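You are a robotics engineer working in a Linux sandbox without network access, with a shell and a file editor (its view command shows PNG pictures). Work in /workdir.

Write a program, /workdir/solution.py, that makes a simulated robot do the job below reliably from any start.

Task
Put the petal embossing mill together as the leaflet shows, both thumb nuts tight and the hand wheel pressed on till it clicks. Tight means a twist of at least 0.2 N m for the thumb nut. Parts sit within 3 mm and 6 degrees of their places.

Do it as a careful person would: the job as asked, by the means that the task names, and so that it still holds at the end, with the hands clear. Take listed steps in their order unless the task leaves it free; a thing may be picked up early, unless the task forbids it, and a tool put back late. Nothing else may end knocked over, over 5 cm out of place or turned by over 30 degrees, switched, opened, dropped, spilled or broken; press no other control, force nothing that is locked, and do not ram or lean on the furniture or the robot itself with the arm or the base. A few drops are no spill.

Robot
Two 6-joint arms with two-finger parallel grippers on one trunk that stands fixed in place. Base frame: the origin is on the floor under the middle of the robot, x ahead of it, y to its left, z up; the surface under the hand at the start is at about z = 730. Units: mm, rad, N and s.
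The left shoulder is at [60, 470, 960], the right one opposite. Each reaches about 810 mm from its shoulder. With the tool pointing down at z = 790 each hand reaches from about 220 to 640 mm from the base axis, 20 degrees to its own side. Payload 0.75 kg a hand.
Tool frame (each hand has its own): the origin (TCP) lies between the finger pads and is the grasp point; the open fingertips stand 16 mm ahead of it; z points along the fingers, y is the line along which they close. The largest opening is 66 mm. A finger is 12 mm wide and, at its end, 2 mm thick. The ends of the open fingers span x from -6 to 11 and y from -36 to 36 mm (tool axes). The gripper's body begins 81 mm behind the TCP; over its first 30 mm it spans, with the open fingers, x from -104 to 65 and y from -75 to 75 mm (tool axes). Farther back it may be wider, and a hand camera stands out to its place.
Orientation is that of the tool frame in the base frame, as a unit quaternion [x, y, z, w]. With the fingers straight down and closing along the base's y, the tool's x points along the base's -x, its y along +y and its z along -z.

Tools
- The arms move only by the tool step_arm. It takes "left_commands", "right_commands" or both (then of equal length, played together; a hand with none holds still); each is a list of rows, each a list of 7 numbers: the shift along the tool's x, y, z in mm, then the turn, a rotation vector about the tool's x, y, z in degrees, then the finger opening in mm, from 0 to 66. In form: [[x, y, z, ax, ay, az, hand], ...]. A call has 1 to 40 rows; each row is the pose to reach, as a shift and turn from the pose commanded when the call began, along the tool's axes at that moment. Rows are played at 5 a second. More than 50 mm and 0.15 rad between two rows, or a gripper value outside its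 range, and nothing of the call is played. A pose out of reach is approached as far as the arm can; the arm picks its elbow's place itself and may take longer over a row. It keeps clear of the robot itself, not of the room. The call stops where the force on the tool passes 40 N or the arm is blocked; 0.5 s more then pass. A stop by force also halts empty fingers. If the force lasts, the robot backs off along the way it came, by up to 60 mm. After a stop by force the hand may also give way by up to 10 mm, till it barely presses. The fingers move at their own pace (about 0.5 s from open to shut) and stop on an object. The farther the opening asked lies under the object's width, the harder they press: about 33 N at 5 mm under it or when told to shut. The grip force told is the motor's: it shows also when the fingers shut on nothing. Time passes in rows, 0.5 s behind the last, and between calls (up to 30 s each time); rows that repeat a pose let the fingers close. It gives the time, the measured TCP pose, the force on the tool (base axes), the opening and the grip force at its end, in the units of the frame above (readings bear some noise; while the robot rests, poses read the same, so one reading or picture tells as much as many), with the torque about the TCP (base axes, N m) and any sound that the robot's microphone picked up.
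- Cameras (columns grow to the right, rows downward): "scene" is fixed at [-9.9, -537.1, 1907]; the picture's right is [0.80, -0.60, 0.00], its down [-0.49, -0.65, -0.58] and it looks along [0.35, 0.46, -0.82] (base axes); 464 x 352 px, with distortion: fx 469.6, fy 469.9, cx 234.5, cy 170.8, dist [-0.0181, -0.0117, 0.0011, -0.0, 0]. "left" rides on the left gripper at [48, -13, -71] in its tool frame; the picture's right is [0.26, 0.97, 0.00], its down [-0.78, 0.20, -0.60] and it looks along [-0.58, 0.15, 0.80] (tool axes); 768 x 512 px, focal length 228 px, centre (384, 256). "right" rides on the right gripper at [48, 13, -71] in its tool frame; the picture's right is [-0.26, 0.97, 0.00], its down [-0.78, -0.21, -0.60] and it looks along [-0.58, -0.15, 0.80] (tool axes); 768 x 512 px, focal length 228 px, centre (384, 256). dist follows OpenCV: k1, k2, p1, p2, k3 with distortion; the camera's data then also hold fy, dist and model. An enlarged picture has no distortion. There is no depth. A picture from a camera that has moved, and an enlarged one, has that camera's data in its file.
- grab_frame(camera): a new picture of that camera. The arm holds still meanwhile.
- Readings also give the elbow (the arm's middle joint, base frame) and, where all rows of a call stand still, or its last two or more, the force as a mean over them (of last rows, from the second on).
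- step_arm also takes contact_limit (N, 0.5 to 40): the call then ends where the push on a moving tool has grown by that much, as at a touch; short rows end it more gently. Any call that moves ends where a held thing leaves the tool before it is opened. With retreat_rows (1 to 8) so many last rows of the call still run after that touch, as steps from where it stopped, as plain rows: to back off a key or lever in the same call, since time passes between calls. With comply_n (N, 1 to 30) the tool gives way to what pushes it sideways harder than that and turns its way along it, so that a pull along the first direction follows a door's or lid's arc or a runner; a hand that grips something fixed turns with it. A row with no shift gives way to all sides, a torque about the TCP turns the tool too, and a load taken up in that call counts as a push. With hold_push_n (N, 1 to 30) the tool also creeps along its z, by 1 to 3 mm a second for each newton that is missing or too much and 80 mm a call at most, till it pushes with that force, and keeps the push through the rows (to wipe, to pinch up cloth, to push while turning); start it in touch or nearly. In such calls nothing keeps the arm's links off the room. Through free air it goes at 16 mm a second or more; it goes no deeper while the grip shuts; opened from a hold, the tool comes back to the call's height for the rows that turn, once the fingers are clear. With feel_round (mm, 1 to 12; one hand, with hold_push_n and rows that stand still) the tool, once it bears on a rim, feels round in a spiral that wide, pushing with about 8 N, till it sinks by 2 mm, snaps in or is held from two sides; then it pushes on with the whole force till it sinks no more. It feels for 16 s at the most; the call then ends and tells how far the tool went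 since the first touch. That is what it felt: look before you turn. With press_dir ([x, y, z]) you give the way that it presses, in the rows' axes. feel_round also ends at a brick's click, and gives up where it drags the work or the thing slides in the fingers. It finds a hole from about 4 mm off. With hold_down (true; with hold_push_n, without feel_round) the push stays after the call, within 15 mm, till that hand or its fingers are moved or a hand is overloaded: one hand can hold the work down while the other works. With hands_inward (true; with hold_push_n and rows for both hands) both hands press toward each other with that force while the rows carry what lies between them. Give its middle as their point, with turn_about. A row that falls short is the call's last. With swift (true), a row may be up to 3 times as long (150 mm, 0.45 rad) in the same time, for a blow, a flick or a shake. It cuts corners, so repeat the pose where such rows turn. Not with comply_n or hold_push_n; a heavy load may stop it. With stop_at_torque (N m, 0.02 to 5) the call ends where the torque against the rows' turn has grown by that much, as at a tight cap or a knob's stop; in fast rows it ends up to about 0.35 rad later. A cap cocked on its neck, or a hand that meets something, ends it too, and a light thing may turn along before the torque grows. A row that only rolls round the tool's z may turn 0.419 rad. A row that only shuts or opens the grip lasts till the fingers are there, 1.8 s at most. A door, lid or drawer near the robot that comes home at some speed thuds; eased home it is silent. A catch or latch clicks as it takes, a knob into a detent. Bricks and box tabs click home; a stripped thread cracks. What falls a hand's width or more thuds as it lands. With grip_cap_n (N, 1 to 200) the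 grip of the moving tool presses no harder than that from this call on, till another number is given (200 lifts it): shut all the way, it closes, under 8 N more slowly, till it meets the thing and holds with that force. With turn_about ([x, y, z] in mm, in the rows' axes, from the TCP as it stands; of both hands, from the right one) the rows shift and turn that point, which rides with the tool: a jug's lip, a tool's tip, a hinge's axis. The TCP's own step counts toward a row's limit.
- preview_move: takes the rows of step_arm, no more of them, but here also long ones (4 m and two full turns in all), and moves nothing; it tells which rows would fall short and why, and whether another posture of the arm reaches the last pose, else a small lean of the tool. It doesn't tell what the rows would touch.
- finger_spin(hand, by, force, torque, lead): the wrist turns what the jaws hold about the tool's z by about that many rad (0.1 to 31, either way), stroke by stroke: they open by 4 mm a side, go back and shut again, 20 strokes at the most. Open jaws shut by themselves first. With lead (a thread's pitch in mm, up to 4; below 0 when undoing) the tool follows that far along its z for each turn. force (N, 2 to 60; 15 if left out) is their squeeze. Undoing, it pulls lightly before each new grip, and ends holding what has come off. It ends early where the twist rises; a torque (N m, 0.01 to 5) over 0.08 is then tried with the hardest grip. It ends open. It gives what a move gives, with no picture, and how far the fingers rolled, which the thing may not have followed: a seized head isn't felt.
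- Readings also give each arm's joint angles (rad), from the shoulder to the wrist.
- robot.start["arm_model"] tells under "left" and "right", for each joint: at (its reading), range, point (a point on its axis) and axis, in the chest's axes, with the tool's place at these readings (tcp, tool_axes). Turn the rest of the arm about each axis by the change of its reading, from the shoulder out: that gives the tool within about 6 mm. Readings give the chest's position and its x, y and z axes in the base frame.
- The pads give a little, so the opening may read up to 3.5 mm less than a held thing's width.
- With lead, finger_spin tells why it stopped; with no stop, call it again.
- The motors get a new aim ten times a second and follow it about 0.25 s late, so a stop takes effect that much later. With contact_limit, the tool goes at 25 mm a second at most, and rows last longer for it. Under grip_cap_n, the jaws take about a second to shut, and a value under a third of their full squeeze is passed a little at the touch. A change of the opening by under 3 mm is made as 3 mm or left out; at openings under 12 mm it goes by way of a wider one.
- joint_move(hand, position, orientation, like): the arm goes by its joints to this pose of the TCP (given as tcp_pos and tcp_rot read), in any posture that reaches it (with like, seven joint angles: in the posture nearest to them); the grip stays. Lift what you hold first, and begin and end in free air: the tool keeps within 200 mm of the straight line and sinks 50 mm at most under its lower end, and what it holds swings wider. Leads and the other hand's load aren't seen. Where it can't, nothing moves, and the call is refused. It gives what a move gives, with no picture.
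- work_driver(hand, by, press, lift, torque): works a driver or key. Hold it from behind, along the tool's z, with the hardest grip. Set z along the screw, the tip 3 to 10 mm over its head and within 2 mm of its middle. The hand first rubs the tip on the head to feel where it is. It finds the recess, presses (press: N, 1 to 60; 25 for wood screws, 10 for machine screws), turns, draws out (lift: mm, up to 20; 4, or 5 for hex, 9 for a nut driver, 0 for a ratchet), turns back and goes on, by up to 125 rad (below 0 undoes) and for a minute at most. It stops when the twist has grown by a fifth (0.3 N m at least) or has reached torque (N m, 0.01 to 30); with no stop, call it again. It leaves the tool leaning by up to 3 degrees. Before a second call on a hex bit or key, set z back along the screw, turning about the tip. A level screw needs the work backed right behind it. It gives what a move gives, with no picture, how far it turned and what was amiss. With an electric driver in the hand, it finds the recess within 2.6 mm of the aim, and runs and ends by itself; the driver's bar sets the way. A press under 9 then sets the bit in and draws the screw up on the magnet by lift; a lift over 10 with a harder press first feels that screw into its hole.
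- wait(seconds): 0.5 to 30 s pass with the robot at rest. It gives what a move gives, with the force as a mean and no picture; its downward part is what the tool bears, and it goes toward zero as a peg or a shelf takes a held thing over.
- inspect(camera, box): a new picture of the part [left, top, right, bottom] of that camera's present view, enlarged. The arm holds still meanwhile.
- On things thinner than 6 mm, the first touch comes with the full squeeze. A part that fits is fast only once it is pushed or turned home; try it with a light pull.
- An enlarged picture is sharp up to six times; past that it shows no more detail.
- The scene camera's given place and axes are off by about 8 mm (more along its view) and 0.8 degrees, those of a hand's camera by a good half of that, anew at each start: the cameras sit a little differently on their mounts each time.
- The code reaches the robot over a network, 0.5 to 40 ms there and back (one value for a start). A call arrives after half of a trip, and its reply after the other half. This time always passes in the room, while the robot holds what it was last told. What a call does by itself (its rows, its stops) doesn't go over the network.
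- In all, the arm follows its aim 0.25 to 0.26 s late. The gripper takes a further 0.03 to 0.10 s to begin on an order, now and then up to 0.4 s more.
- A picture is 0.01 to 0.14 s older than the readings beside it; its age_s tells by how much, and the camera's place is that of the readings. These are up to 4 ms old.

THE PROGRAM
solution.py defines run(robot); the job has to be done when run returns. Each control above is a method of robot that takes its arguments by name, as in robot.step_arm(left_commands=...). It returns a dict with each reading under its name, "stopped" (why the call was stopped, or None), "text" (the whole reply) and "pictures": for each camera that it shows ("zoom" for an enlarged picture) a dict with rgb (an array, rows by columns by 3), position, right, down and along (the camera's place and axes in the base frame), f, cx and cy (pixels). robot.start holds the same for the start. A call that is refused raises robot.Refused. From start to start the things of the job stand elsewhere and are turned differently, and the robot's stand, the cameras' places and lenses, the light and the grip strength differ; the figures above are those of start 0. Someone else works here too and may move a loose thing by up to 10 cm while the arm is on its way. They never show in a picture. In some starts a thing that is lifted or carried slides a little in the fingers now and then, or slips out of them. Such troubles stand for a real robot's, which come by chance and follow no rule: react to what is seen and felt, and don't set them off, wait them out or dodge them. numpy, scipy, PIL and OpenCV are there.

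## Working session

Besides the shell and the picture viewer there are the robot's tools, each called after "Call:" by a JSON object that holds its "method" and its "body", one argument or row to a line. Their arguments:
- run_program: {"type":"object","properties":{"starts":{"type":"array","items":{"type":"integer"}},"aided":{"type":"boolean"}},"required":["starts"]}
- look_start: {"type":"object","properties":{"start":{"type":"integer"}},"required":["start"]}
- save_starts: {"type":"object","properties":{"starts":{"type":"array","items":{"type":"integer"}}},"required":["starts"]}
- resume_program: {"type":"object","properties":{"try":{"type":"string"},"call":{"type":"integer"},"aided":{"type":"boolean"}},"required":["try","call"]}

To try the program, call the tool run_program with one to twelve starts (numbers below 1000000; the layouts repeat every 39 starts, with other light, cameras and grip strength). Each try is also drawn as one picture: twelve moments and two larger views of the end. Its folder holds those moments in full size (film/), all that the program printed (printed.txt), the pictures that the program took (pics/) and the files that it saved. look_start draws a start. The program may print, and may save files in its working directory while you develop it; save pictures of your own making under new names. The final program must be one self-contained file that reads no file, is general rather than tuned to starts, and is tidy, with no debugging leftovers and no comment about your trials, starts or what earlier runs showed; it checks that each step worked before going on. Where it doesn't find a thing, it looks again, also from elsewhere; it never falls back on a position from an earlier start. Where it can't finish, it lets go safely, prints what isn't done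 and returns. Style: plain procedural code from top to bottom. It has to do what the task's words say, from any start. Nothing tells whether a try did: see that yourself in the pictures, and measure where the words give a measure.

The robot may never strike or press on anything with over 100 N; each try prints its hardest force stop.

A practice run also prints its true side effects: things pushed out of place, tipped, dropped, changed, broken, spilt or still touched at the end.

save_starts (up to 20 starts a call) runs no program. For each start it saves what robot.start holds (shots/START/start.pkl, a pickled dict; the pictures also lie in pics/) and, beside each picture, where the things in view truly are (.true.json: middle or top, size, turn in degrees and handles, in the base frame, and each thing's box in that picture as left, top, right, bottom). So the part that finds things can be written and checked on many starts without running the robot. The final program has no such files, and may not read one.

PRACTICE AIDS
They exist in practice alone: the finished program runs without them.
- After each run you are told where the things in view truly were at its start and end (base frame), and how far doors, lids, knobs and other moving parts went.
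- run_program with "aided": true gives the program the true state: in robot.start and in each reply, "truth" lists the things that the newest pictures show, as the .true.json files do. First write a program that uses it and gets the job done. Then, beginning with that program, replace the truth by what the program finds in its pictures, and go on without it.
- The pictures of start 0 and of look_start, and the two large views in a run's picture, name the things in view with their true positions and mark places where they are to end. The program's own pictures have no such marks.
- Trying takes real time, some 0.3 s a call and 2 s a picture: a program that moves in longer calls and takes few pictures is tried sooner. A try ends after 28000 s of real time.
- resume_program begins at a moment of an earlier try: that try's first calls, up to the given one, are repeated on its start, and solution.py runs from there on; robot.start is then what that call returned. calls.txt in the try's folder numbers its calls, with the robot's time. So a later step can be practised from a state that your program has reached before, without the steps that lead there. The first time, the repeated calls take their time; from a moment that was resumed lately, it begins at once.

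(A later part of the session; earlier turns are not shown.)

```bash
cd /workdir; sed -n 900,1320p /tmp/final.py
```

```text
    V.camera = camera_pose(V.hand, V.q, offsets_of(V.hand))
    V.eye, V.tool = V.camera[:3, 3], tool_pose(V.hand, V.q)
    V.own = [(V.gripper, V.tool), (STAND, np.eye(4))]
    return V


def hand_view(h, picture):
    arm = W.arms[h]
    V = view(picture, np.eye(4))
    as_read = pose(np.array([picture[k] for k in ('right', 'down', 'along')]).T, picture['position'])
    V.hand, V.tint, V.gripper = h, arm.tint, gripper(arm.opening, 1)
    V.q = backward(h, as_read @ inv(CAMERA_MOUNT[h]))
    return place_view(V)


def look(h, centre=None, radius=0.0):
    """A picture by the hand's camera: the whole of it, or enlarged round a place."""
    arm = W.arms[h]
    if centre is not None:
        x = carry(inv(camera_pose(h, arm.q, offsets_of(h))), [centre])[0]
        depth = max(x[2], 20)
        half = np.array([1.5, 1]) * np.clip(arm.focal * radius * np.linalg.norm(x) / depth ** 2, 43, 256)
        middle = np.clip(arm.focal * x[:2] / depth + [384, 256], half, [768, 512] - half)
        if half[1] < 220:
            corners = np.r_[middle - half, middle + half].round().astype(int).tolist()
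            return hand_view(h, W.robot.inspect(camera=h, box=corners)['pictures']['zoom'])
    picture = W.robot.grab_frame(camera=h)['pictures'][h]
    arm.tint = board_tint(picture['rgb'], arm.tint)
    return hand_view(h, picture)


def middle_of(model, T):
    return carry(T, [model.centre])[0]


def look_at(h, thing):
    T = tool_pose(h) @ W.arms[h].grip if thing is W.arms[h].held else thing.T
    return look(h, middle_of(thing.kind.model, T), 1.3 * thing.kind.model.radius + 10)


def find_mount(h, picture):
    """Where the camera truly sits on the hand, from the edges of the fingers in its picture."""
    V, fingers = view(picture, CAMERA_MOUNT[h]), finger_shape(W.arms[h].opening)
    fingers.length = fingers.length * np.where(fingers.at[:, 2] > -36, 1, 1e-4)
    poses = [shift((CAMERA_MOUNT[h][:3, 3] - [4, 0, 0]) * s) for s in (-0.12, -0.06, 0, 0.06, 0.12)]
    fits = [refine([V], fingers, T, belief(np.eye(4), 5, 0.2), []) for T in sweep(V, fingers, poses, 12, [], 5)]
    best = max(fits, key=lambda f: f.score)
    return inv(best.T) @ CAMERA_MOUNT[h] if best.score > 0.5 else None


def calibrate(V, fit):
    """Kalman update of the arm's offsets and the frame's place from a sighting of the frame."""
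    centre = shift(W.frame.centre)
    sighted = inv(V.camera) @ fit.T @ centre
    noise = 4 * np.linalg.inv(fit.weight) + np.diag(np.repeat([0.5, 0.15 * DEG], 3) ** 2)
    steps = np.tile(np.repeat([1e-4, 1e-4, 0.02, 1e-4], 3), 2).tolist() + [0.02, 0.02, 0.02, 1e-4]

    def miss(state):
        return gap(frame_pose(state) @ centre, camera_pose(V.hand, V.q, offsets_of(V.hand, state)) @ sighted)

    for drift in (0.15, 3, 60):
        spread, state = W.spread + np.diag(np.r_[np.zeros(24), drift, drift, 0, drift / 150] ** 2), W.state
        for _ in range(3):
            now = miss(state)
            J = np.array([(miss(state + d) - now) / d.sum() for d in np.diag(steps)]).T
            surprise, S = now + J @ (W.state - state), J @ spread @ J.T + noise
            gain = spread @ J.T @ np.linalg.inv(S)
            state = W.state - gain @ surprise
        oddness = surprise @ np.linalg.solve(S, surprise)
        if oddness < 30:
            W.state, W.spread = state, spread - gain @ J @ spread
            return True
    return False


def doubt_frame():
    """Allow for the frame having slid a little under a push."""
    W.spread = W.spread + np.diag(np.r_[np.zeros(24), 2, 2, 0, DEG] ** 2)


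def covers(V, skip=None):
    """Everything that may hide something from a view."""
    arm = W.arms[V.hand]
    held = [(arm.held.kind.model, V.tool @ arm.grip)] if arm.held and arm.held is not skip else []
    return V.own + held + loose_shapes(skip)


def sight_frame(views, guesses=(), reach=25):
    """Find the frame in views from one posture and learn from it. Gives its pose as these views show it."""
    V, F = views[0], frame_pose()
    others = covers(V) + seated_shapes()
    fits = [] if len(guesses) else [refine(views, W.frame, F, belief(F, 5, 1.5), others)]
    if not fits or fits[0].score < 0.5:
        guesses = guesses if len(guesses) else F @ spin(np.outer([-8, -4, 0, 4, 8], DEG * Z))
        fits += [refine(views, W.frame, T, belief(T, 20, 5), others, (12, 8, 5, 3, 2, 1.2)) for T in sweep(V, W.frame, guesses, reach, others, 5)]
    fit = max(fits, key=lambda f: f.score, default=None)
    if fit is None or fit.score < 0.42:
        return None
    teal, _, in_view = coverage(V, W.frame, fit.T, ['teal'], others)
    sighted = inv(V.camera) @ fit.T
    if teal < 0.55 or in_view < 0.1 or not calibrate(V, fit):
        return None
    for U in views:
        place_view(U)
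    return refine(views, W.frame, V.camera @ sighted, belief(frame_pose(), 0.35, 0.1), covers(V) + seated_shapes(), (2, 1.2)).T


def blobs(V, mask, z, areas):
    """Middles and outlines of the patches of a mask whose size, were they at height z, is within areas."""
    mask = cv2.morphologyEx(mask.astype(np.uint8), cv2.MORPH_OPEN, np.ones((3, 3)))
    n, labels, stats, centres = cv2.connectedComponentsWithStats(cv2.morphologyEx(mask, cv2.MORPH_CLOSE, np.ones((3, 3))))
    found = []
    for i in range(1, n):
        place = on_plane(V, centres[i], z)[0]
        x = project(V, place[None])[1][0]
        area = stats[i, 4] * x[2] ** 3 / V.f ** 2 / np.linalg.norm(x)
        if areas[0] < area < areas[1] and np.linalg.norm(x) < 650 and place[0] > 140:
            found.append((area, place, np.argwhere(labels == i)[:, ::-1]))
    return [f[1:] for f in sorted(found, key=lambda f: -f[0])]


def find_frame(V):
    """Search a whole picture for the frame."""
    others = covers(V) + seated_shapes()
    for place, _ in blobs(V, colours(V)['teal'], TABLE_Z + 45, (4000, 45000))[:2]:
        guesses = shift(np.r_[place[:2], W.state[26]]) @ turns_about(Z, 60) @ shift([10, 0, 0])
        fits = [refine([V], W.frame, T, belief(T, 20, 5), others, (12, 8, 5, 3, 2, 1.2)) for T in sweep(V, W.frame, guesses, 45, others, 6)]
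        fit = max(fits, key=lambda f: f.score, default=None)
        if fit and fit.score > 0.58 and coverage(V, W.frame, fit.T, ['teal'], others)[2] > 0.55:
            W.state[[24, 25, 27]] = fit.T[0, 3], fit.T[1, 3], np.arctan2(fit.T[1, 0], fit.T[0, 0])
            W.spread[[24, 25, 27], [24, 25, 27]] += [100 ** 2, 100 ** 2, 1]
            if calibrate(V, fit):
                W.frame_known = True
                place_view(V)
                return True
    return False


def strain(q):
    """How awkward postures are."""
    limits = np.maximum(np.maximum(JOINT_LOW + 0.22 - q, q - JOINT_HIGH + 0.22), 0) / 0.22
    stretch = np.maximum(1.1 - q[..., 2], 0) / 0.38
    return np.where(in_reach(q), 0.5 * (limits ** 2).sum(-1) + stretch ** 2 + 0.1 * np.abs(q[..., 3]) + 0.05 * np.abs(q[..., 5]), np.inf)


def on_mill(place):
    x = carry(inv(frame_pose()), [place])[0]
    return ((x > W.frame.low - 2) & (x < W.frame.high + 2))[:2].all()


def viewpoint(h, target, away, tried=()):
    """A posture that shows a place from above and clear of the fingers, unlike the postures tried."""
    arm = W.arms[h]
    grid = np.meshgrid(np.arange(12) * 30 * DEG, np.array([8, 22, 36, 50]) * DEG, np.arange(12) * 30 * DEG, [1, 1.3])
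    yaw, tilt, roll, far = [g.ravel() for g in grid]
    R = pointing(yaw, tilt, roll)
    eyes = target - away * far[:, None] * R[..., 2]
    q = joints_for(h, pose(R @ align(unit([0, -0.4, 1]), Z), eyes) @ inv(arm.mount))
    cost = strain(q) + 1.2 * tilt + 2 * (far - 1) + 0.15 * np.abs(q - arm.q).sum(1)
    for other_hand, other in tried:
        eye = camera_pose(other_hand, other, offsets_of(other_hand))[:3, 3]
        cost += 1.5 * np.exp(-((unit(eyes - target) - unit(eye - target)) ** 2).sum(1) / 0.2)
        cost += (other_hand == h) * 0.8 * np.exp(-(q - other)[:, 5] ** 2)
    screens = [(STAND, np.eye(4))] + ([] if on_mill(target) else mill_shapes()[:1])
    shapes = obstacles() + W.leaflet + W.unseen
    for i in np.argsort(cost)[:min(150, np.isfinite(cost).sum())]:
        if not any(hidden(m, T, eyes[i], target[None], 8)[0] for m, T in screens) and free_room(h, q[i:i + 1], WIDE_OPEN, shapes)[0] > 24:
            return q[i]
    return None


def go_and_see(target, away, tried, hands=None):
    """Bring a camera over a place, by the nearer arm if it can. Gives the hand."""
    for h in hands or sorted(SIDE, key=lambda h: np.linalg.norm(shoulder(h) - target)):
        q = viewpoint(h, target, away, tried)
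        if q is not None:
            W.arms[h].fingers = W.arms[h].fingers if W.arms[h].held else WIDE_OPEN
            travel(h, q)
            tried.append((h, q))
            return h
    raise Trouble('a place is out of sight')


def see_again(thing):
    """Go and look at a loose part. Gives whether it is there."""
    try:
        return find_again(thing, [look_at(go_and_see(middle_of(thing.kind.model, thing.T), 250, []), thing)])
    except Trouble:
        return False


def floor_under(place):
    if on_mill(place):
        return W.board[2, 3] + BASE_TOP
    x = carry(inv(W.board), [place])[0]
    return W.board[2, 3] - BOARD_THICKNESS * (abs(x[0]) > BOARD.high[0] or abs(x[1]) > BOARD.high[1])


def likely_rest(kind, T):
    """What is to be believed of a part that seems to lie at T: if it is nearly level, it lies level."""
    ups = (kind.rests[:, None] @ kind.same)[..., 2, :3].reshape(-1, 3) @ T[:3, :3].T
    up, centre = ups[np.argmax(ups[:, 2])], middle_of(kind.model, T)
    if up[2] < np.cos(8.5 * DEG):
        return belief(T, 5, 5)
    tilt, axis = rotvec(align(up, Z)), T[:3, :3] @ kind.axis
    level = nudge(T, np.r_[0, 0, 0, tilt - axis * (tilt @ axis)], centre)
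    height = carry(level, kind.model.corners)[:, 2].min() - floor_under(centre)
    if abs(height) > 3.5:
        return belief(level, [10, 10, 4], [2, 2, 20])
    return belief(shift(-height * Z) @ level, [10, 10, 1.5], [1, 1, 20])


def fit_part(views, kind, T, prior, others, widths=(9, 6, 4, 2.5, 1.5, 1.2)):
    """Refine a part's pose. A round part is kept from turning about its own axis."""
    axis = np.r_[0, 0, 0, T[:3, :3] @ kind.axis]
    fit = refine(views, kind.model, T, Record(T=prior.T, weight=prior.weight + 1e7 * np.outer(axis, axis)), others, widths)
    fit.score /= kind.crisp
    return fit


def best_match(V, kind, poses, reach, others, sd=(6, 8), keep=4):
    """The best fit of a part that starts from any of the poses, judged by its edges and its colour."""
    best = Record(quality=0.0, score=0.0, in_view=0.0, T=poses[0])
    for T in sweep(V, kind.model, poses, reach, others, keep):
        fit = fit_part([V], kind, T, belief(T, *sd), others, (9, 6, 4, 2.5, 1.5))
        inside, rim, in_view = coverage(V, kind.model, fit.T, kind.colours, others)
        fit.quality = fit.score * min(1, inside / 0.7) * (1 - max(0, rim - 0.25)) * min(1, in_view / 0.45)
        fit.in_view = in_view
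        best = max(best, fit, key=lambda f: f.quality)
    return best


def settle(views, kind, T, others):
    """The exact pose of a loose part that lies at about T. A single view may also show it to lie end over end from that."""
    poses = [T] + [T @ twin for twin in kind.twins if len(views) == 1]
    fits = [fit_part(views, kind, U, likely_rest(kind, U), others, (4, 2.5, 1.5, 1.2)) for U in poses]
    return max(fits, key=lambda f: f.evidence + 12 * (f is fits[0])).T


def identify(V, kind, place, lenient):
    """The pose of a part of this kind near a place, however it lies, or None."""
    model, others = kind.model, covers(V) + mill_shapes()
    lying = shift(np.r_[place[:2], floor_under(place) + kind.lifted / 2]) @ turns_about(Z, int(16 + 0.55 * model.radius))[:, None] @ kind.rests
    lying = lying.reshape(-1, 4, 4)
    best = best_match(V, kind, lying, 7 + 0.2 * model.radius, others, keep=6)
    if best.quality < 0.68 and model.radius < 50:
        leaning = [nudge(T, np.r_[0, 0, 3, 23 * DEG * a], middle_of(model, T)) for T in lying for a in (X, Y, -X, -Y)]
        best = max(best, best_match(V, kind, leaning, 9, others, keep=6), key=lambda f: f.quality)
    if best.quality < (0.45 if lenient else 0.58) or best.in_view < (0.5 if lenient else 0.9) or best.evidence < 40:
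        return None
    return settle([V], kind, best.T, others)


def find_again(thing, views):
    """Find a part near where it is thought to lie, in views of which the first is the newest."""
    kind, V = thing.kind, views[0]
    others, centre = covers(V, thing) + mill_shapes(), middle_of(kind.model, thing.T)
    poses = [nudge(thing.T, np.r_[0, 0, 0, a * DEG * Z], centre) for a in (0, -5, 5)]
    best = best_match(V, kind, poses, 12, others, keep=3)
    still = np.linalg.norm(middle_of(kind.model, best.T) - centre) < 4
    if best.quality < 0.45 and best.score < (0.65 if still else 0.9):
        return False
    thing.T = settle(views if still else views[:1], kind, best.T, others)
    return True


def note_holder(kind, T):
    """A part that lies above the board has its holder under it."""
    low, centre = carry(T, kind.model.corners)[:, 2].min(), middle_of(kind.model, T)
    if kind.lifted and low > W.board[2, 3] + 3 and not any(np.linalg.norm(U[:2, 3] - centre[:2]) < 30 for _, U in W.holders):
        top = centre[2] - 3 * (kind.name == 'bridge plate') - W.board[2, 3]
        half = [13, 0.62 * (kind.model.high - kind.model.centre)[1] + 5]
        yaw = np.arctan2(-T[0, 1], T[1, 1])
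        W.holders.append((solid([box(-half[0], half[0], -half[1], half[1], 0, top)]), pose(turn(yaw * Z), np.r_[centre[:2], W.board[2, 3]])))


def note_wood(V, unexplained):
    """Take wooden things on the board for obstacles."""
    top = W.board[2, 3]
    on_board = silhouette(V, [(solid([box(-155, 155, -395, 395, -1, 0)]), W.board)])
    for place, pixels in blobs(V, colours(V)['wood'] & unexplained & on_board, top + 12, (200, 2500)):
        steep = unit(V.eye - place)[2] > 0.75
        if steep and not any(np.linalg.norm(U[:2, 3] - place[:2]) < 60 for _, U in W.holders):
            low, high = [cv2.convexHull((on_plane(V, pixels, z) - place)[:, :2].astype(np.float32)) for z in (top, top + 20)]
            area, outline = cv2.intersectConvexConvex(low, high)
            if area > 60:
                W.holders.append((solid([prism(outline[:, 0], 2, 0, 24)]), shift(np.r_[place[:2], top])))


def missing(name):
    return sum(n == name for n, _ in SEATS) - sum(t.kind.name == name for t in W.things)


def forget(thing, T):
    """Strike a part from the list, to be looked for first where it was last thought to be."""
    W.things = [t for t in W.things if t is not thing]
    W.lost_at = middle_of(thing.kind.model, T) * [1, 1, 0] + W.board[2, 3] * Z


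def scan(V, lenient=False):
    """Bring the list of loose parts up to date with a whole picture just taken. Only if lenient do half hidden ones count,
    and those that lie on the frame.
    """
    for thing in [t for t in W.things if t.seat is None and not any(t is a.held for a in W.arms.values())]:
        pixel, x = project(V, middle_of(thing.kind.model, thing.T)[None])
        if 30 < x[0, 2] < 450 and (pixel > 25).all() and (pixel < V.size - 25).all():
            inside, _, in_view = coverage(V, thing.kind.model, thing.T, thing.kind.colours, covers(V, thing) + mill_shapes())
            if in_view > 0.7 and inside < 0.2 and not find_again(thing, [look_at(V.hand, thing)]):
                forget(thing, thing.T)
    close_ups, by_hand = [], silhouette(V, V.own[:1], 5)
    for name, areas in BLOB_AREAS.items():
        kind = W.kinds[name]
        unexplained = ~silhouette(V, covers(V) + (seated_shapes() if lenient else mill_shapes()), 2)
        for place, pixels in blobs(V, colours(V)[kind.colours[0]] & unexplained, W.board[2, 3] + 15, areas):
            x = carry(inv(W.board), [place])[0]
            whole = (pixels > 1).all() and (pixels < V.size - 2).all() and not by_hand[pixels[:, 1], pixels[:, 0]].any()
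            if missing(name) <= 0 or not whole or not -215 < x[0] < 215 + 60 * lenient or abs(x[1]) > 560 or np.linalg.norm(place - V.eye) > 480:
                continue
            size = 1.35 * kind.model.radius + 10
            near = [U for U, p, r in close_ups if np.linalg.norm(p - place) < 10 and size <= r < 1.7 * size]
            U = near[0] if near else look(V.hand, place, size)
            close_ups.append((U, place, size))
            T = identify(U, kind, place, lenient)
            if T is not None and all(np.linalg.norm(middle_of(*s) - middle_of(kind.model, T)) > 14 for s in loose_shapes()):
                W.things.append(Record(kind=kind, T=T, seat=None))
                note_holder(kind, T)
    note_wood(V, ~silhouette(V, covers(V) + mill_shapes(), 3))


BOARD = shape([box(-170, 170, -410, 410, -BOARD_THICKNESS, 0)], step=6)
WALL = solid([box(-600, 900, 560, 900, -90, 900)])


def find_board(views):
    """Fit the board to the purple in the views; behind it the leaflet stands."""
    points = []
    for V in map(place_view, views):
        for _, pixels in blobs(V, colours(V)['board'], W.state[26], (15000, np.inf)):
            points.append(on_plane(V, pixels[::5], W.state[26])[:, :2])
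    if not points:
        raise Trouble('the board is not to be seen')
    centre, size, angle = cv2.minAreaRect(np.vstack(points).astype(np.float32))
    yaw = ((angle + 90 * (size[0] > size[1]) + 90) % 180 - 90) * DEG
    T = pose(turn(yaw * Z), np.r_[centre, W.state[26]])
    W.board = refine(views, BOARD, T, belief(T, [30, 30, 0.1], [0.01, 0.01, 3]), [], (16, 10, 6, 3, 2)).T
    W.fixed = [(STAND, np.eye(4)), (BOARD, W.board), (solid([box(-600, 900, -1200, 1200, -90, -BOARD_THICKNESS)]), W.board),
               (WALL, W.board)]
    W.leaflet = [(solid([prism([[205, -9], [400, 270], [500, 270], [500, -9]], 1, -330, 330)]), W.board)]
    W.unseen = [(solid([box(-220, 260, -520, 520, 0, 40)]), W.board)]


def search(names, places=None):
    """Look over the board, from ever new sides, until no part of these kinds is missing."""
    tried = []
    grid = [(0, 270), (0, -270), (110, 0), (-130, 0), (130, 330), (130, -330), (-140, 330), (-140, -330), (130, 150), (130, -150)]
    targets = list(places or []) + list(carry(W.board, np.c_[grid, np.zeros(len(grid))]))
    for k, target in enumerate(targets + targets):
        if all(missing(n) <= 0 for n in names):
            return True
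        try:
            scan(look(go_and_see(target, 290, tried)), k >= len(targets))
        except Trouble:
            continue
    return all(missing(n) <= 0 for n in names)


def survey():
    """Find the frame, calibrate both arms on it, then find the board and the parts."""
    tried, wide = [], []
    found = any(find_frame(hand_view(h, W.robot.start['pictures'][h])) for h in SIDE)
    for x, y in [(460, 110), (460, -110), (460, 330), (460, -330), (380, 0), (560, 0)]:
        found = found or find_frame(look(go_and_see(np.array([x, y, TABLE_Z]), 380, tried)))
    if not found:
        raise Trouble('the frame is not to be seen')
    for h in ('right', 'left'):
        tried, sightings = [], 0
        while sightings < 3:
            if len(tried) > 7:
                raise Trouble(f'the {h} arm cannot be calibrated on the frame')
            centre = middle_of(W.frame, frame_pose())
            wide.append(look(go_and_see(centre, 270, tried, [h])))
            sightings += sight_frame([look(h, centre, 130), wide[-1]], reach=40) is not None or find_frame(place_view(wide[-1]))
    find_board(wide)
    scan(wide[-1])
    search(W.kinds)


def begin(robot):
    W.robot, W.frame, W.kinds, W.frame_known = robot, frame_shape(), part_kinds(), False
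    W.things, W.holders, W.leaflet, W.unseen, W.lost_at, W.heard, W.relays = [], [], [], [], None, '', 0
    W.fixed = [(STAND, np.eye(4)), (solid([box(100, 1300, -1200, 1200, 600, TABLE_Z + 150)]), np.eye(4)),
               (WALL, shift([400, 30, TABLE_Z]))]
    W.state = np.r_[np.zeros(24), 0, 0, TABLE_Z + BOARD_THICKNESS, 0]
    W.spread = np.diag(np.r_[np.tile(np.repeat([2.5 * DEG, 2.5 * DEG, 1.5, 0.4 * DEG], 3), 2), 1, 1, 1.5, 0.01] ** 2)
    W.arms = {h: Record(other=other, held=None, grip=None, width=0.0, fingers=WIDE_OPEN, way=np.zeros(6), trim=np.zeros((2, 6)))
              for h, other in (('left', 'right'), ('right', 'left'))}
    take_in(robot.start)
    for h, arm in W.arms.items():
        picture = robot.start['pictures'][h]
        arm.focal, arm.tint = picture['f'], board_tint(picture['rgb'], np.array([0.12, 0.22, 4.8]))
        mount = find_mount(h, picture)
        arm.mount = CAMERA_MOUNT[h] if mount is None else mount
    for h in SIDE:
        anchor(h)


# ---------------------------------------------------------------- choosing grasps

HANDS = list(SIDE)
BACK_OFF, RELAY_COST, SHOULDER_LOAD = 50.0, 3.0, 12.6


def subset(found, i):
    return Record(**{key: value[i] for key, value in vars(found).items()})


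def options(kind, sites, rise, grasps=None, hands=HANDS, same=None):
    """All ways in which an arm can hold the part at one of the sites, back off from it and move it by rise."""
    G, widths, costs = (kind.grasps, kind.widths, kind.costs) if grasps is None else grasps
    local = (kind.same if same is None else same)[:, None] @ G
    site, same, grasp = np.nonzero((np.einsum('ni,sgi->nsg', sites[:, 2, :3], local[..., :3, 2]) < -0.25) & np.isfinite(costs))
```

```bash
cd /workdir; sed -n 1320,1720p /tmp/final.py
```

```text
    site, same, grasp = np.nonzero((np.einsum('ni,sgi->nsg', sites[:, 2, :3], local[..., :3, 2]) < -0.25) & np.isfinite(costs))
    up = np.einsum('ni,nij->nj', sites[site, 2], local[same, grasp])
    floor = np.minimum(carry(sites, kind.model.skin)[..., 2].min(1), W.board[2, 3])[site]
    body = (up[:, :3] @ np.vstack(BODY).T).min(1) - 7
    tips = (np.c_[up[:, 0], -np.abs(up[:, 1]), up[:, 2]] @ finger_slice(15.5, -40).T).min(1) - np.abs(up[:, 1]) * (widths[grasp] / 2 + 5)
    i = np.flatnonzero(up[:, 3] + np.minimum(body, tips) > floor + 0.5)
    site, same, grasp = site[i], same[i], grasp[i]
    T, columns = sites[site] @ local[same, grasp], []
    for h in hands:
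        q = joints_for(h, T)
        i = np.flatnonzero(in_reach(q))
        cost = strain(q[i]) + 0.6 * np.arccos(np.clip(-T[i, 2, 2], -1, 1)) ** 2 + costs[grasp[i]] / 2
        load = weight_torques(h, q[i], kind.mass)[:, 1]
        cost += np.where(load < SHOULDER_LOAD, 0.8 * np.maximum(load - SHOULDER_LOAD + 1.5, 0) ** 2, np.inf)
        for U in (T[i] @ shift(-BACK_OFF * Z), shift(rise) @ T[i]):
            there = joints_for(h, U)
            cost += np.where(np.abs(there - q[i]).max(1) < 0.8, 0.3 * strain(there), np.inf)
        i, cost = i[np.isfinite(cost)], cost[np.isfinite(cost)]
        columns.append((np.full(len(i), HANDS.index(h)), site[i], same[i], grasp[i], widths[grasp[i]], T[i], cost))
    return Record(**dict(zip(('hand', 'site', 'same', 'grasp', 'width', 'T', 'cost'), map(np.concatenate, zip(*columns)))))


def crowding(found, rise, play, shapes, tightest=0.5):
    """The cost of how near the hand comes to things in each option, its fingers opened by play."""
    room, leaflet = np.full((2, len(found.cost)), 25.0)
    moves = [(0, 0, play), (0, 0.4, 0), (0.35, 0, play), (0, 1, 0), (1, 0, play)]
    for hand, width in set(zip(found.hand, found.width)):
        for back, part, wider in moves:
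            i = np.flatnonzero((found.hand == hand) & (found.width == width) & (room > tightest))
            for i in np.array_split(i, len(i) // 300 + 1) if len(i) else []:
                h, opening = HANDS[hand], min(width + wider, WIDE_OPEN)
                q = joints_for(h, shift(part * rise) @ found.T[i] @ shift(-back * BACK_OFF * Z))
                room[i] = np.minimum(room[i], hand_room(h, q, opening, shapes))
                if back == part == 0:
                    leaflet[i] = hand_room(h, q, opening, W.leaflet)
    cost = 2 * np.maximum(1 - room / 7, 0) ** 2 + 2 * np.maximum(-room, 0) + 0.15 * np.maximum(8 - leaflet, 0)
    return np.where(room > tightest, cost, np.inf)


def cheapest(found, onward, rise, play, shapes, most=900, tightest=0.5):
    """The option with the least cost, counting what follows it and how near it comes to things. None if there is none."""
    total, best = found.cost + onward, None
    order = np.argsort(total)[:min(most, np.isfinite(total).sum())]
    for i in np.split(order, np.cumsum(45 * 1.15 ** np.arange(40)).astype(int)):
        if not len(i) or (best and best.cost < total[i[0]] + 0.15):
            break
        checked = total[i] + crowding(subset(found, i), rise, play, shapes, tightest)
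        if checked.min() < (best.cost if best else np.inf):
            best = subset(found, i[np.argmin(checked)])
            best.cost, best.h = checked.min(), HANDS[best.hand]
    return best


def least(index, values, size):
    result = np.full(size, np.inf)
    np.minimum.at(result, index, values)
    return result


def seat_options(kind, seat, grasps=None, hands=HANDS):
    """The ways to hold the part in its seat that leave room for the hand."""
    rise = -kind.way * (kind.entry + 20)
    found = options(kind, (frame_pose() @ seat)[None], frame_pose()[:3, :3] @ rise, grasps, hands)
    found.cost += crowding(found, frame_pose()[:3, :3] @ rise, 7, W.fixed + mill_shapes())
    return subset(found, np.isfinite(found.cost))


def hanging(arm):
    """The pose of a held part under an upright hand, when part or fingers touch the plane z = 0."""
    T = pose(pointing(0.0)) @ arm.grip
    low = min(carry(T, arm.held.kind.model.corners)[:, 2].min(), -FINGER[0][:, 2].max())
    return shift(-middle_of(arm.held.kind.model, T) * [1, 1, 0] - low * Z) @ T


def later_mill(kind, back):
    """The frame, then the parts that go in before the last of this kind: in their seats, or back where they enter."""
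    step = max(k for k, (name, _) in enumerate(SEATS) if name == kind.name)
    earlier = [(W.kinds[name], place) for name, place in SEATS[:step]]
    return [(W.frame, frame_pose())] + [(k.model, frame_pose() @ shift(place - back * (k.entry + 20) * k.way)) for k, place in earlier]


def free_sites(thing):
    """Poses in which a part can be laid down at a dozen or two places on the board, and the cost of each.

    At worst it is put back where it was, or let go just as it hangs in the fingers. Each time that a part is laid down
    on its way to a seat makes the next time dearer, so that an awkward grasp is not put off for ever.
    """
    kind, shapes = thing.kind, W.holders + later_mill(thing.kind, 0) + later_mill(thing.kind, 1)[1:] + loose_shapes(thing)
    grid = carry(W.board, [[x, y, 0] for x in (-135, -105, -70, -20, 40, 110) for y in np.linspace(-360, 360, 19)])
    rests = np.array(list(kind.rests[:kind.steady]) + [hanging(arm) for arm in W.arms.values() if arm.held is thing])
    dislike = np.r_[0, np.full(kind.steady - 1, 0.7), 25]
    sites = shift(grid)[:, None] @ (turns_about(Z, 12)[:, None] @ rests).reshape(-1, 4, 4)
    outline = carry(sites.reshape(-1, 4, 4), kind.model.skin[::len(kind.model.skin) // 60 + 1])
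    room = clearance(outline, 0, shapes, 75.0).reshape(len(grid), -1)
    liking, chosen = room.max(1) - 0.12 * np.linalg.norm(grid[:, :2] - [380, 0], axis=1) - 1000 * (room.max(1) < 18), []
    while len(chosen) < 12 + 10 * (W.relays > 2) and liking.max() > -500:
        chosen.append(np.argmax(liking))
        apart = np.linalg.norm(grid - grid[chosen[-1]], axis=1)
        liking -= 30 * (apart < 110) + 1000 * (apart < 35)
    spot, way = np.nonzero(room[chosen] >= 18)
    costs = dislike[way % len(rests)] + 0.03 * np.maximum(40 - room[chosen][spot, way], 0)
    return np.concatenate([sites[chosen][spot, way], thing.T[None]]), np.r_[costs, 11] + RELAY_COST * (1 + W.relays)


def with_relays(thing, value):
    """Extend the cost of each hand's grasps by ways that lay the part down and take it anew.

    Also gives the places for that, each with the cost from there on.
    """
    sites, extra = free_sites(thing)
    found = options(thing.kind, sites, 30 * Z)
    for _ in range(2):
        onward, taken = extra + least(found.site, found.cost + value[found.hand, found.grasp], len(sites)), value
        value = np.minimum(value, least((found.hand, found.grasp), found.cost + onward[found.site], value.shape))
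    return value, Record(sites=sites, onward=onward, extra=extra, value=taken)


def best_pick(thing, T, value):
    found = options(thing.kind, T[None], 30 * Z)
    return cheapest(found, value[found.hand, found.grasp], 30 * Z, 12, obstacles(thing))


def seat_value(kind, seat):
    """The cost of seating a part for each hand's grasps. Awkwardness weighs more here, since the fit is tight."""
    found = seat_options(kind, seat)
    return least((found.hand, found.grasp), found.cost + 0.08 * found.cost ** 2, (2, len(kind.grasps)))


def rough_pick(thing):
    """A grasp that comes askew or off centre, so that the closing fingers drag the part into a proper one. None if there is none."""
    kind, dice = thing.kind, np.random.default_rng(len(W.things))
    pads = (thing.T @ kind.same[:, None] @ kind.grasps @ shift(PAD)).reshape(-1, 4, 4)
    proper = dice.choice(np.flatnonzero((np.abs(pads[:, 2, 1]) < 0.75) & (pads[:, 2, 2] < -0.1)), 150000)
    yaw, lean, across, along = dice.uniform(-1, 1, (4, len(proper))) ** [[1], [3], [3], [1]] * [[45 * DEG], [30 * DEG], [13], [6]]
    final = kind.widths[proper % len(kind.widths)]
    held = pads[proper] @ shift(np.c_[along, 0 * along, 0.4 * final * np.abs(lean)])
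    R = turn(np.outer(yaw, Z)) @ held[:, :3, :3] @ turn(np.outer(lean, X))
    T = pose(R, held[:, :3, 3] + across[:, None] * R[..., 1]) @ shift(-PAD)
    widths = np.full(len(T), np.inf)
    for i in np.array_split(np.flatnonzero(np.any([in_reach(joints_for(h, T)) for h in HANDS], 0)), 100):
        x, y, z = np.moveaxis(carry(inv(T[i]) @ thing.T, kind.model.skin), -1, 0)
        span = (np.abs(y) * ((z < 15) & (np.abs(x - 3) < 12 - 0.3 * z) & (np.abs(y) < 42))).max(1)
        widths[i] = 4 * np.ceil(np.maximum(span, final[i] / 2 + np.abs(across[i])) / 2)
    i = np.flatnonzero(widths < WIDE_OPEN - 4)
    costs = (0.1 * np.abs(yaw) + 0.15 * np.abs(lean)) / DEG + 0.3 * np.abs(across) + 0.3 * np.abs(along)
    found = options(kind, thing.T[None], 30 * Z, (inv(thing.T) @ T[i], widths[i], costs[i]), same=np.eye(4)[None])
    choice = cheapest(found, 0, 30 * Z, 12, obstacles(thing), 40000, -10)
    if choice:
        k = i[choice.grasp]
        choice.rough, choice.final, choice.grip = True, final[k], shift(PAD) @ inv(held[k]) @ thing.T
    return choice


def plan_pick(thing, value):
    """The proper grasp that leads on with the least trouble, value being the cost from each grasp on. None if there is none."""
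    choice = best_pick(thing, thing.T, value)
    if choice is None or choice.cost > value.min() + RELAY_COST + 1.5:
        choice = best_pick(thing, thing.T, with_relays(thing, value)[0])
    if choice:
        choice.rough, choice.final = False, choice.width
    return choice


def late_pick(thing, T, others):
    """The best proper grasp on a part at T once its turn has come. None if the mill then hems it in, or if it is in the way before."""
    if clearance(carry(T[None], thing.kind.model.skin), 0, later_mill(thing.kind, 0)[1:] + later_mill(thing.kind, 1)[1:])[0] < 18:
        return None
    return cheapest(options(thing.kind, T[None], 30 * Z), 0, 30 * Z, 12, W.fixed + W.holders + later_mill(thing.kind, 0) + others)


def blades(plate, height):
    """Poses in which the plate stands on its end at the origin, to push a thing of some height along y. Also their costs."""
    grid = np.meshgrid(np.arange(-30, 31, 7.5) * DEG, [0, np.pi], [0, -12, 12], np.array([0, -18, 18]) * DEG)
    lean, face, aside, skew = [g.ravel() for g in grid]
    T = spin(np.outer(lean + np.pi / 2, X)) @ spin(np.outer(face, Y))
    _, y, z = np.moveaxis(carry(T, plate.skin), -1, 0)
    front = np.where(z < z.min(1)[:, None] + height, y, -np.inf).max(1)
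    return spin(np.outer(skew, Z)) @ shift(np.c_[aside, -front, -z.min(1)]) @ T, 3 * lean ** 2 + 0.04 * np.abs(aside) + 3 * np.abs(skew)


def shoves(thing, plate):
    """Ways to shove a part into the open with the plate: its poses behind the part, the cost of each, and the shift."""
    skin, shapes, ways = carry(thing.T, thing.kind.model.skin), obstacles(thing) + W.leaflet, []
    foot = np.r_[skin[:, :2].mean(0), floor_under(skin.mean(0)) + 7]
    poses, costs = blades(plate, np.ptp(skin[:, 2]))
    for heading in turns_about(Z, 18):
        way, room, ends = heading[:3, 1], 25.0, []
        sites = shift(foot + (((skin - foot) @ way).min() - 9) * way) @ heading @ poses
        for length in range(0, 170, 14):
            room = np.minimum(room, clearance(carry(shift(length * way) @ sites, plate.skin), 0, shapes))
            if room.max() < 4 or clearance((skin + max(length, 8) * way + 6 * Z)[None], 0, shapes)[0] < 2:
                break
            then = length > 40 and late_pick(thing, shift(length * way) @ thing.T, loose_shapes(thing))
            if then:
                ends.append(Record(sites=sites[room >= 4], costs=costs[room >= 4] + then.cost + length / 80, offset=(length + 9) * way))
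        ways += sorted(ends, key=lambda end: end.costs.min())[:1]
    return ways


def shove_options(kind, way, grasps, hands=HANDS):
    """The ways to hold the plate through a shove that leave room for the hand."""
    found = options(kind, way.sites, way.offset, grasps, hands)
    found.cost += way.costs[found.site] + crowding(found, way.offset, 0, obstacles(), 4)
    return subset(found, np.isfinite(found.cost))


def shove_value(kind, ways):
    """The cost of the best shove for each hand's grasps on the plate, of those that can be had from above."""
    value = np.full((2, len(kind.grasps)), np.inf)
    for way in ways:
        found = shove_options(kind, way, (kind.grasps, kind.widths, np.where(kind.grasps[:, 2, 2] < -0.65, kind.costs, np.inf)))
        value = np.minimum(value, least((found.hand, found.grasp), found.cost, value.shape))
    return value


def present_grasp(h):
    arm = W.arms[h]
    return inv(arm.grip)[None], np.array([arm.width]), np.zeros(1)


def plan_relay(h, value):
    """Where to lay the held part down so that a better grasp is to be had. Without a value, anywhere."""
    thing = W.arms[h].held
    value = np.zeros((2, len(thing.kind.grasps))) if value is None else value
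    relays, best = with_relays(thing, value)[1], None
    found = options(thing.kind, shift(3 * Z) @ relays.sites, 30 * Z, present_grasp(h), [h])
    for _ in range(10):
        choice = cheapest(found, relays.onward[found.site], 30 * Z, 9, obstacles(thing))
        if choice is None or (best and best.cost < choice.cost + 0.3):
            break
        then = best_pick(thing, relays.sites[choice.site], relays.value)
        choice.cost += relays.extra[choice.site] + (then.cost if then else 50) - relays.onward[choice.site]
        relays.onward[choice.site] = np.inf
        best = choice if best is None or choice.cost < best.cost else best
    if best is None:
        raise Trouble(f'there is no place to lay the {thing.kind.name} down')
    return best


def plan_strokes(kind, seat):
    """The easiest wide stroke round a stud: the hand, its pose on the nut at the start, and the angle."""
    found, n = seat_options(kind, seat), len(kind.same)
    lean = np.arccos(np.clip(-found.T[:, 2, 2], -1, 1))
    cost = least((found.hand, found.grasp, found.same), found.cost + lean, (2, len(kind.grasps), n))
    steps = np.arange(3, n // 2 + 1)
    total = np.array([np.max([np.roll(cost, k, 2) for k in range(s + 1)], 0) + 9 / s for s in steps])
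    for i in np.argsort(total, axis=None)[:np.isfinite(total).sum()]:
        s, hand, grasp, same = np.unravel_index(i, total.shape)
        hold, angle = frame_pose() @ seat @ kind.same[same] @ kind.grasps[grasp], -2 * np.pi * steps[s] / n
        centre = (frame_pose() @ seat)[:3, 3]
        q = joints_for(HANDS[hand], arc(hold, centre, angle))
        if np.abs(np.diff(q, axis=0)).max() < 0.25:
            return HANDS[hand], shift(-centre) @ hold, angle
    raise Trouble('there is no room to turn the thumb nut')


# ---------------------------------------------------------------- taking and laying down

ATTEMPTS, SHORT_STAGE, FIRMEST_PUSH = 12, 2.5, 32.0


def holding():
    return next((h for h, arm in W.arms.items() if arm.held), None)


def let_go(h, play):
    """Open the fingers by play and draw the hand back along them."""
    arm = W.arms[h]
    thing, arm.held = arm.held, None
    if thing:
        thing.T = tool_pose(h) @ arm.grip
    set_fingers(h, max(arm.width, arm.opening if thing else 0) + play)
    glide(h, tool_pose(h) @ shift(-BACK_OFF * Z), 8)


def pick(thing, choice):
    """Take a loose part, looking at it twice on the way."""
    h, kind, arm = choice.h, thing.kind, W.arms[choice.h]
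    hold, views = inv(thing.T) @ choice.T, []
    arm.fingers, arm.width = WIDE_OPEN, choice.width
    travel(h, joints_for(h, choice.T @ shift(-BACK_OFF * Z)))
    for back in (22, 12):
        before = thing.T @ shift(kind.model.centre)
        views.insert(0, look_at(h, thing))
        if not find_again(thing, views):
            forget(thing, thing.T)
            glide(h, tool_pose(h) @ shift(-(BACK_OFF - 22) * (back < 22) * Z - 5 * Z))
            scan(look(h))
            raise Trouble(f'the {kind.name} is not where it was')
        moved = gap(before, thing.T @ shift(kind.model.centre))
        if np.linalg.norm(moved[:3]) > 12 or np.linalg.norm(moved[3:]) > 12 * DEG:
            raise Trouble(f'the {kind.name} lies differently now')
        arm.fingers = min(WIDE_OPEN, choice.width + 13)
        T = thing.T @ hold
        if back == 22:
            glide(h, T @ shift(-back * Z))
    try:
        for attempt in range(3):
            arrive(h, T @ shift(-back * Z), T[:3, 2], 1.0)
            push(h, T[:3, 2], back)
            if np.linalg.norm(gap(tool_pose(h), T)[:3]) < 1.8 + attempt / 2:
                break
        set_fingers(h, 0)
        if not choice.final - 5 < arm.opening < choice.width + 2.5:
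            raise Trouble(f'the fingers missed the {kind.name}')
    except Trouble:
        let_go(h, 13)
        raise
    grip = inv(tool_pose(h)) @ thing.T
    centred = shift(-carry(grip @ hold, [PAD])[0, 1] * Y) @ grip
    arm.held, arm.width, arm.grip = thing, choice.final, choice.grip if choice.rough else centred
    glide(h, shift(30 * Z) @ tool_pose(h), 7)
    V = look_at(h, thing)
    if choice.rough:
        askew = V.tool @ between(arm.grip, centred, np.linspace(0, 1, 5))
        arm.grip = inv(V.tool) @ best_match(V, kind, askew, 12, covers(V, thing) + mill_shapes(), keep=6).T
    measure_grip(h, [V])
    if not choice.rough and not held_fast(h):
        set_down(h, 30)
        raise Trouble(f'the {kind.name} has slid in the fingers')
    return h


def measure_grip(h, views):
    """See how the held part sits between the fingers. It may have slid along them and swung about the line between them."""
    arm, V = W.arms[h], views[0]
    kind, guess = arm.held.kind, V.tool @ arm.grip
    others, axes, pinch = covers(V, arm.held) + mill_shapes(), V.tool[:3, :3], carry(V.tool, [PAD])[0]
    fits = [fit_part(views, kind, guess, belief(guess, [3, 0.8, 3], 1.5, axes), others, (4, 2.5, 1.5, 1.2))]
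    far, fine = (9, 6, 4, 2.5, 1.5, 1.2), (4, 2.5, 1.5, 1.2)
    for slide, swings, reach, widths in ((0, (0, -4, 4), 5, fine), *[(s, range(-48, 49, 6), 14, far) for s in (0, 13, 26)]):
        swung = [nudge(shift(slide * axes[:, 2]) @ guess, np.r_[0, 0, 0, a * DEG * axes[:, 1]], pinch) for a in swings]
        more = [fit_part(views, kind, T, belief(T, [4, 1.2, 4], [2, 3, 2], axes), others, widths)
                for T in sweep(V, kind.model, swung, reach, others, 5)]
        fits += [f for f in more if distance(kind.model, carry(inv(f.T), [pinch]))[0] < 14]
        fit = max(fits, key=lambda f: f.evidence + 0.12 * abs(f.evidence) * (f is fits[0]))
        if fit.score > 0.62:
            break
    if fit.score > 0.35:
        arm.grip = inv(V.tool) @ fit.T


def held_fast(h):
    """Whether the pads are still near a place at which the held part is meant to be held."""
    arm, kind = W.arms[h], W.arms[h].held.kind
    places = carry(arm.grip @ kind.same[:, None] @ kind.grasps[np.isfinite(kind.costs)], [PAD])
    return np.linalg.norm(places - PAD, axis=-1).min() < 11


def put_down(h, value=None):
    """Lay the held part on the board, ready for a better grasp."""
    arm, W.relays = W.arms[h], W.relays + 1
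    for _ in range(3):
        choice = plan_relay(h, value)
        site = choice.T @ arm.grip
        travel(h, joints_for(h, shift(60 * Z) @ choice.T) if in_reach(joints_for(h, shift(60 * Z) @ choice.T))
               else joints_for(h, shift(30 * Z) @ choice.T))
        scan(look(h))
        if clearance(carry(site[None], arm.held.kind.model.skin), 0, W.holders + mill_shapes() + loose_shapes())[0] > 10:
            break
    measure_grip(h, [look_at(h, arm.held)])
    arrive(h, shift(6 * Z) @ site @ inv(arm.grip), -Z, 2.5)
    set_down(h, 14)


def set_down(h, depth):
    """Lower the held part until it is borne, and let go of it."""
    push(h, -Z, depth, 2.0)
    let_go(h, 9)


def push(h, way, depth, lag=3.0, careful=0):
    """Go on along way in stages, until depth or until the tool is held up. So many stages at first are short ones."""
    rest = depth - SHORT_STAGE * careful
    count = int(rest / 6.1) + 1
    for stage in [SHORT_STAGE] * careful + [rest / count] * count:
        if advance(h, stage * way) > lag:
            break


def shove(h, thing, ways):
    """Shove a part into the open with the plate in the hand. Gives whether the grasp on the plate allowed it."""
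    arm, plate, best = W.arms[h], W.arms[h].held, None
    for way in ways:
        found = shove_options(plate.kind, way, present_grasp(h), [h])
        if len(found.cost) and (best is None or found.cost.min() < best.cost):
            best = subset(found, np.argmin(found.cost))
            best.offset = way.offset
    if best is None:
        return False
    site = best.T @ arm.grip
    travel(h, joints_for(h, shift(35 * Z) @ best.T))
    measure_grip(h, [look_at(h, plate)])
    arrive(h, site @ inv(arm.grip), -Z, 2.5)
    forget(thing, shift(best.offset) @ thing.T)
    glide(h, shift(best.offset) @ site @ inv(arm.grip), 6)
    glide(h, shift(35 * Z - 8 * unit(best.offset)) @ tool_pose(h), 7)
    return True


def rake(thing):
```

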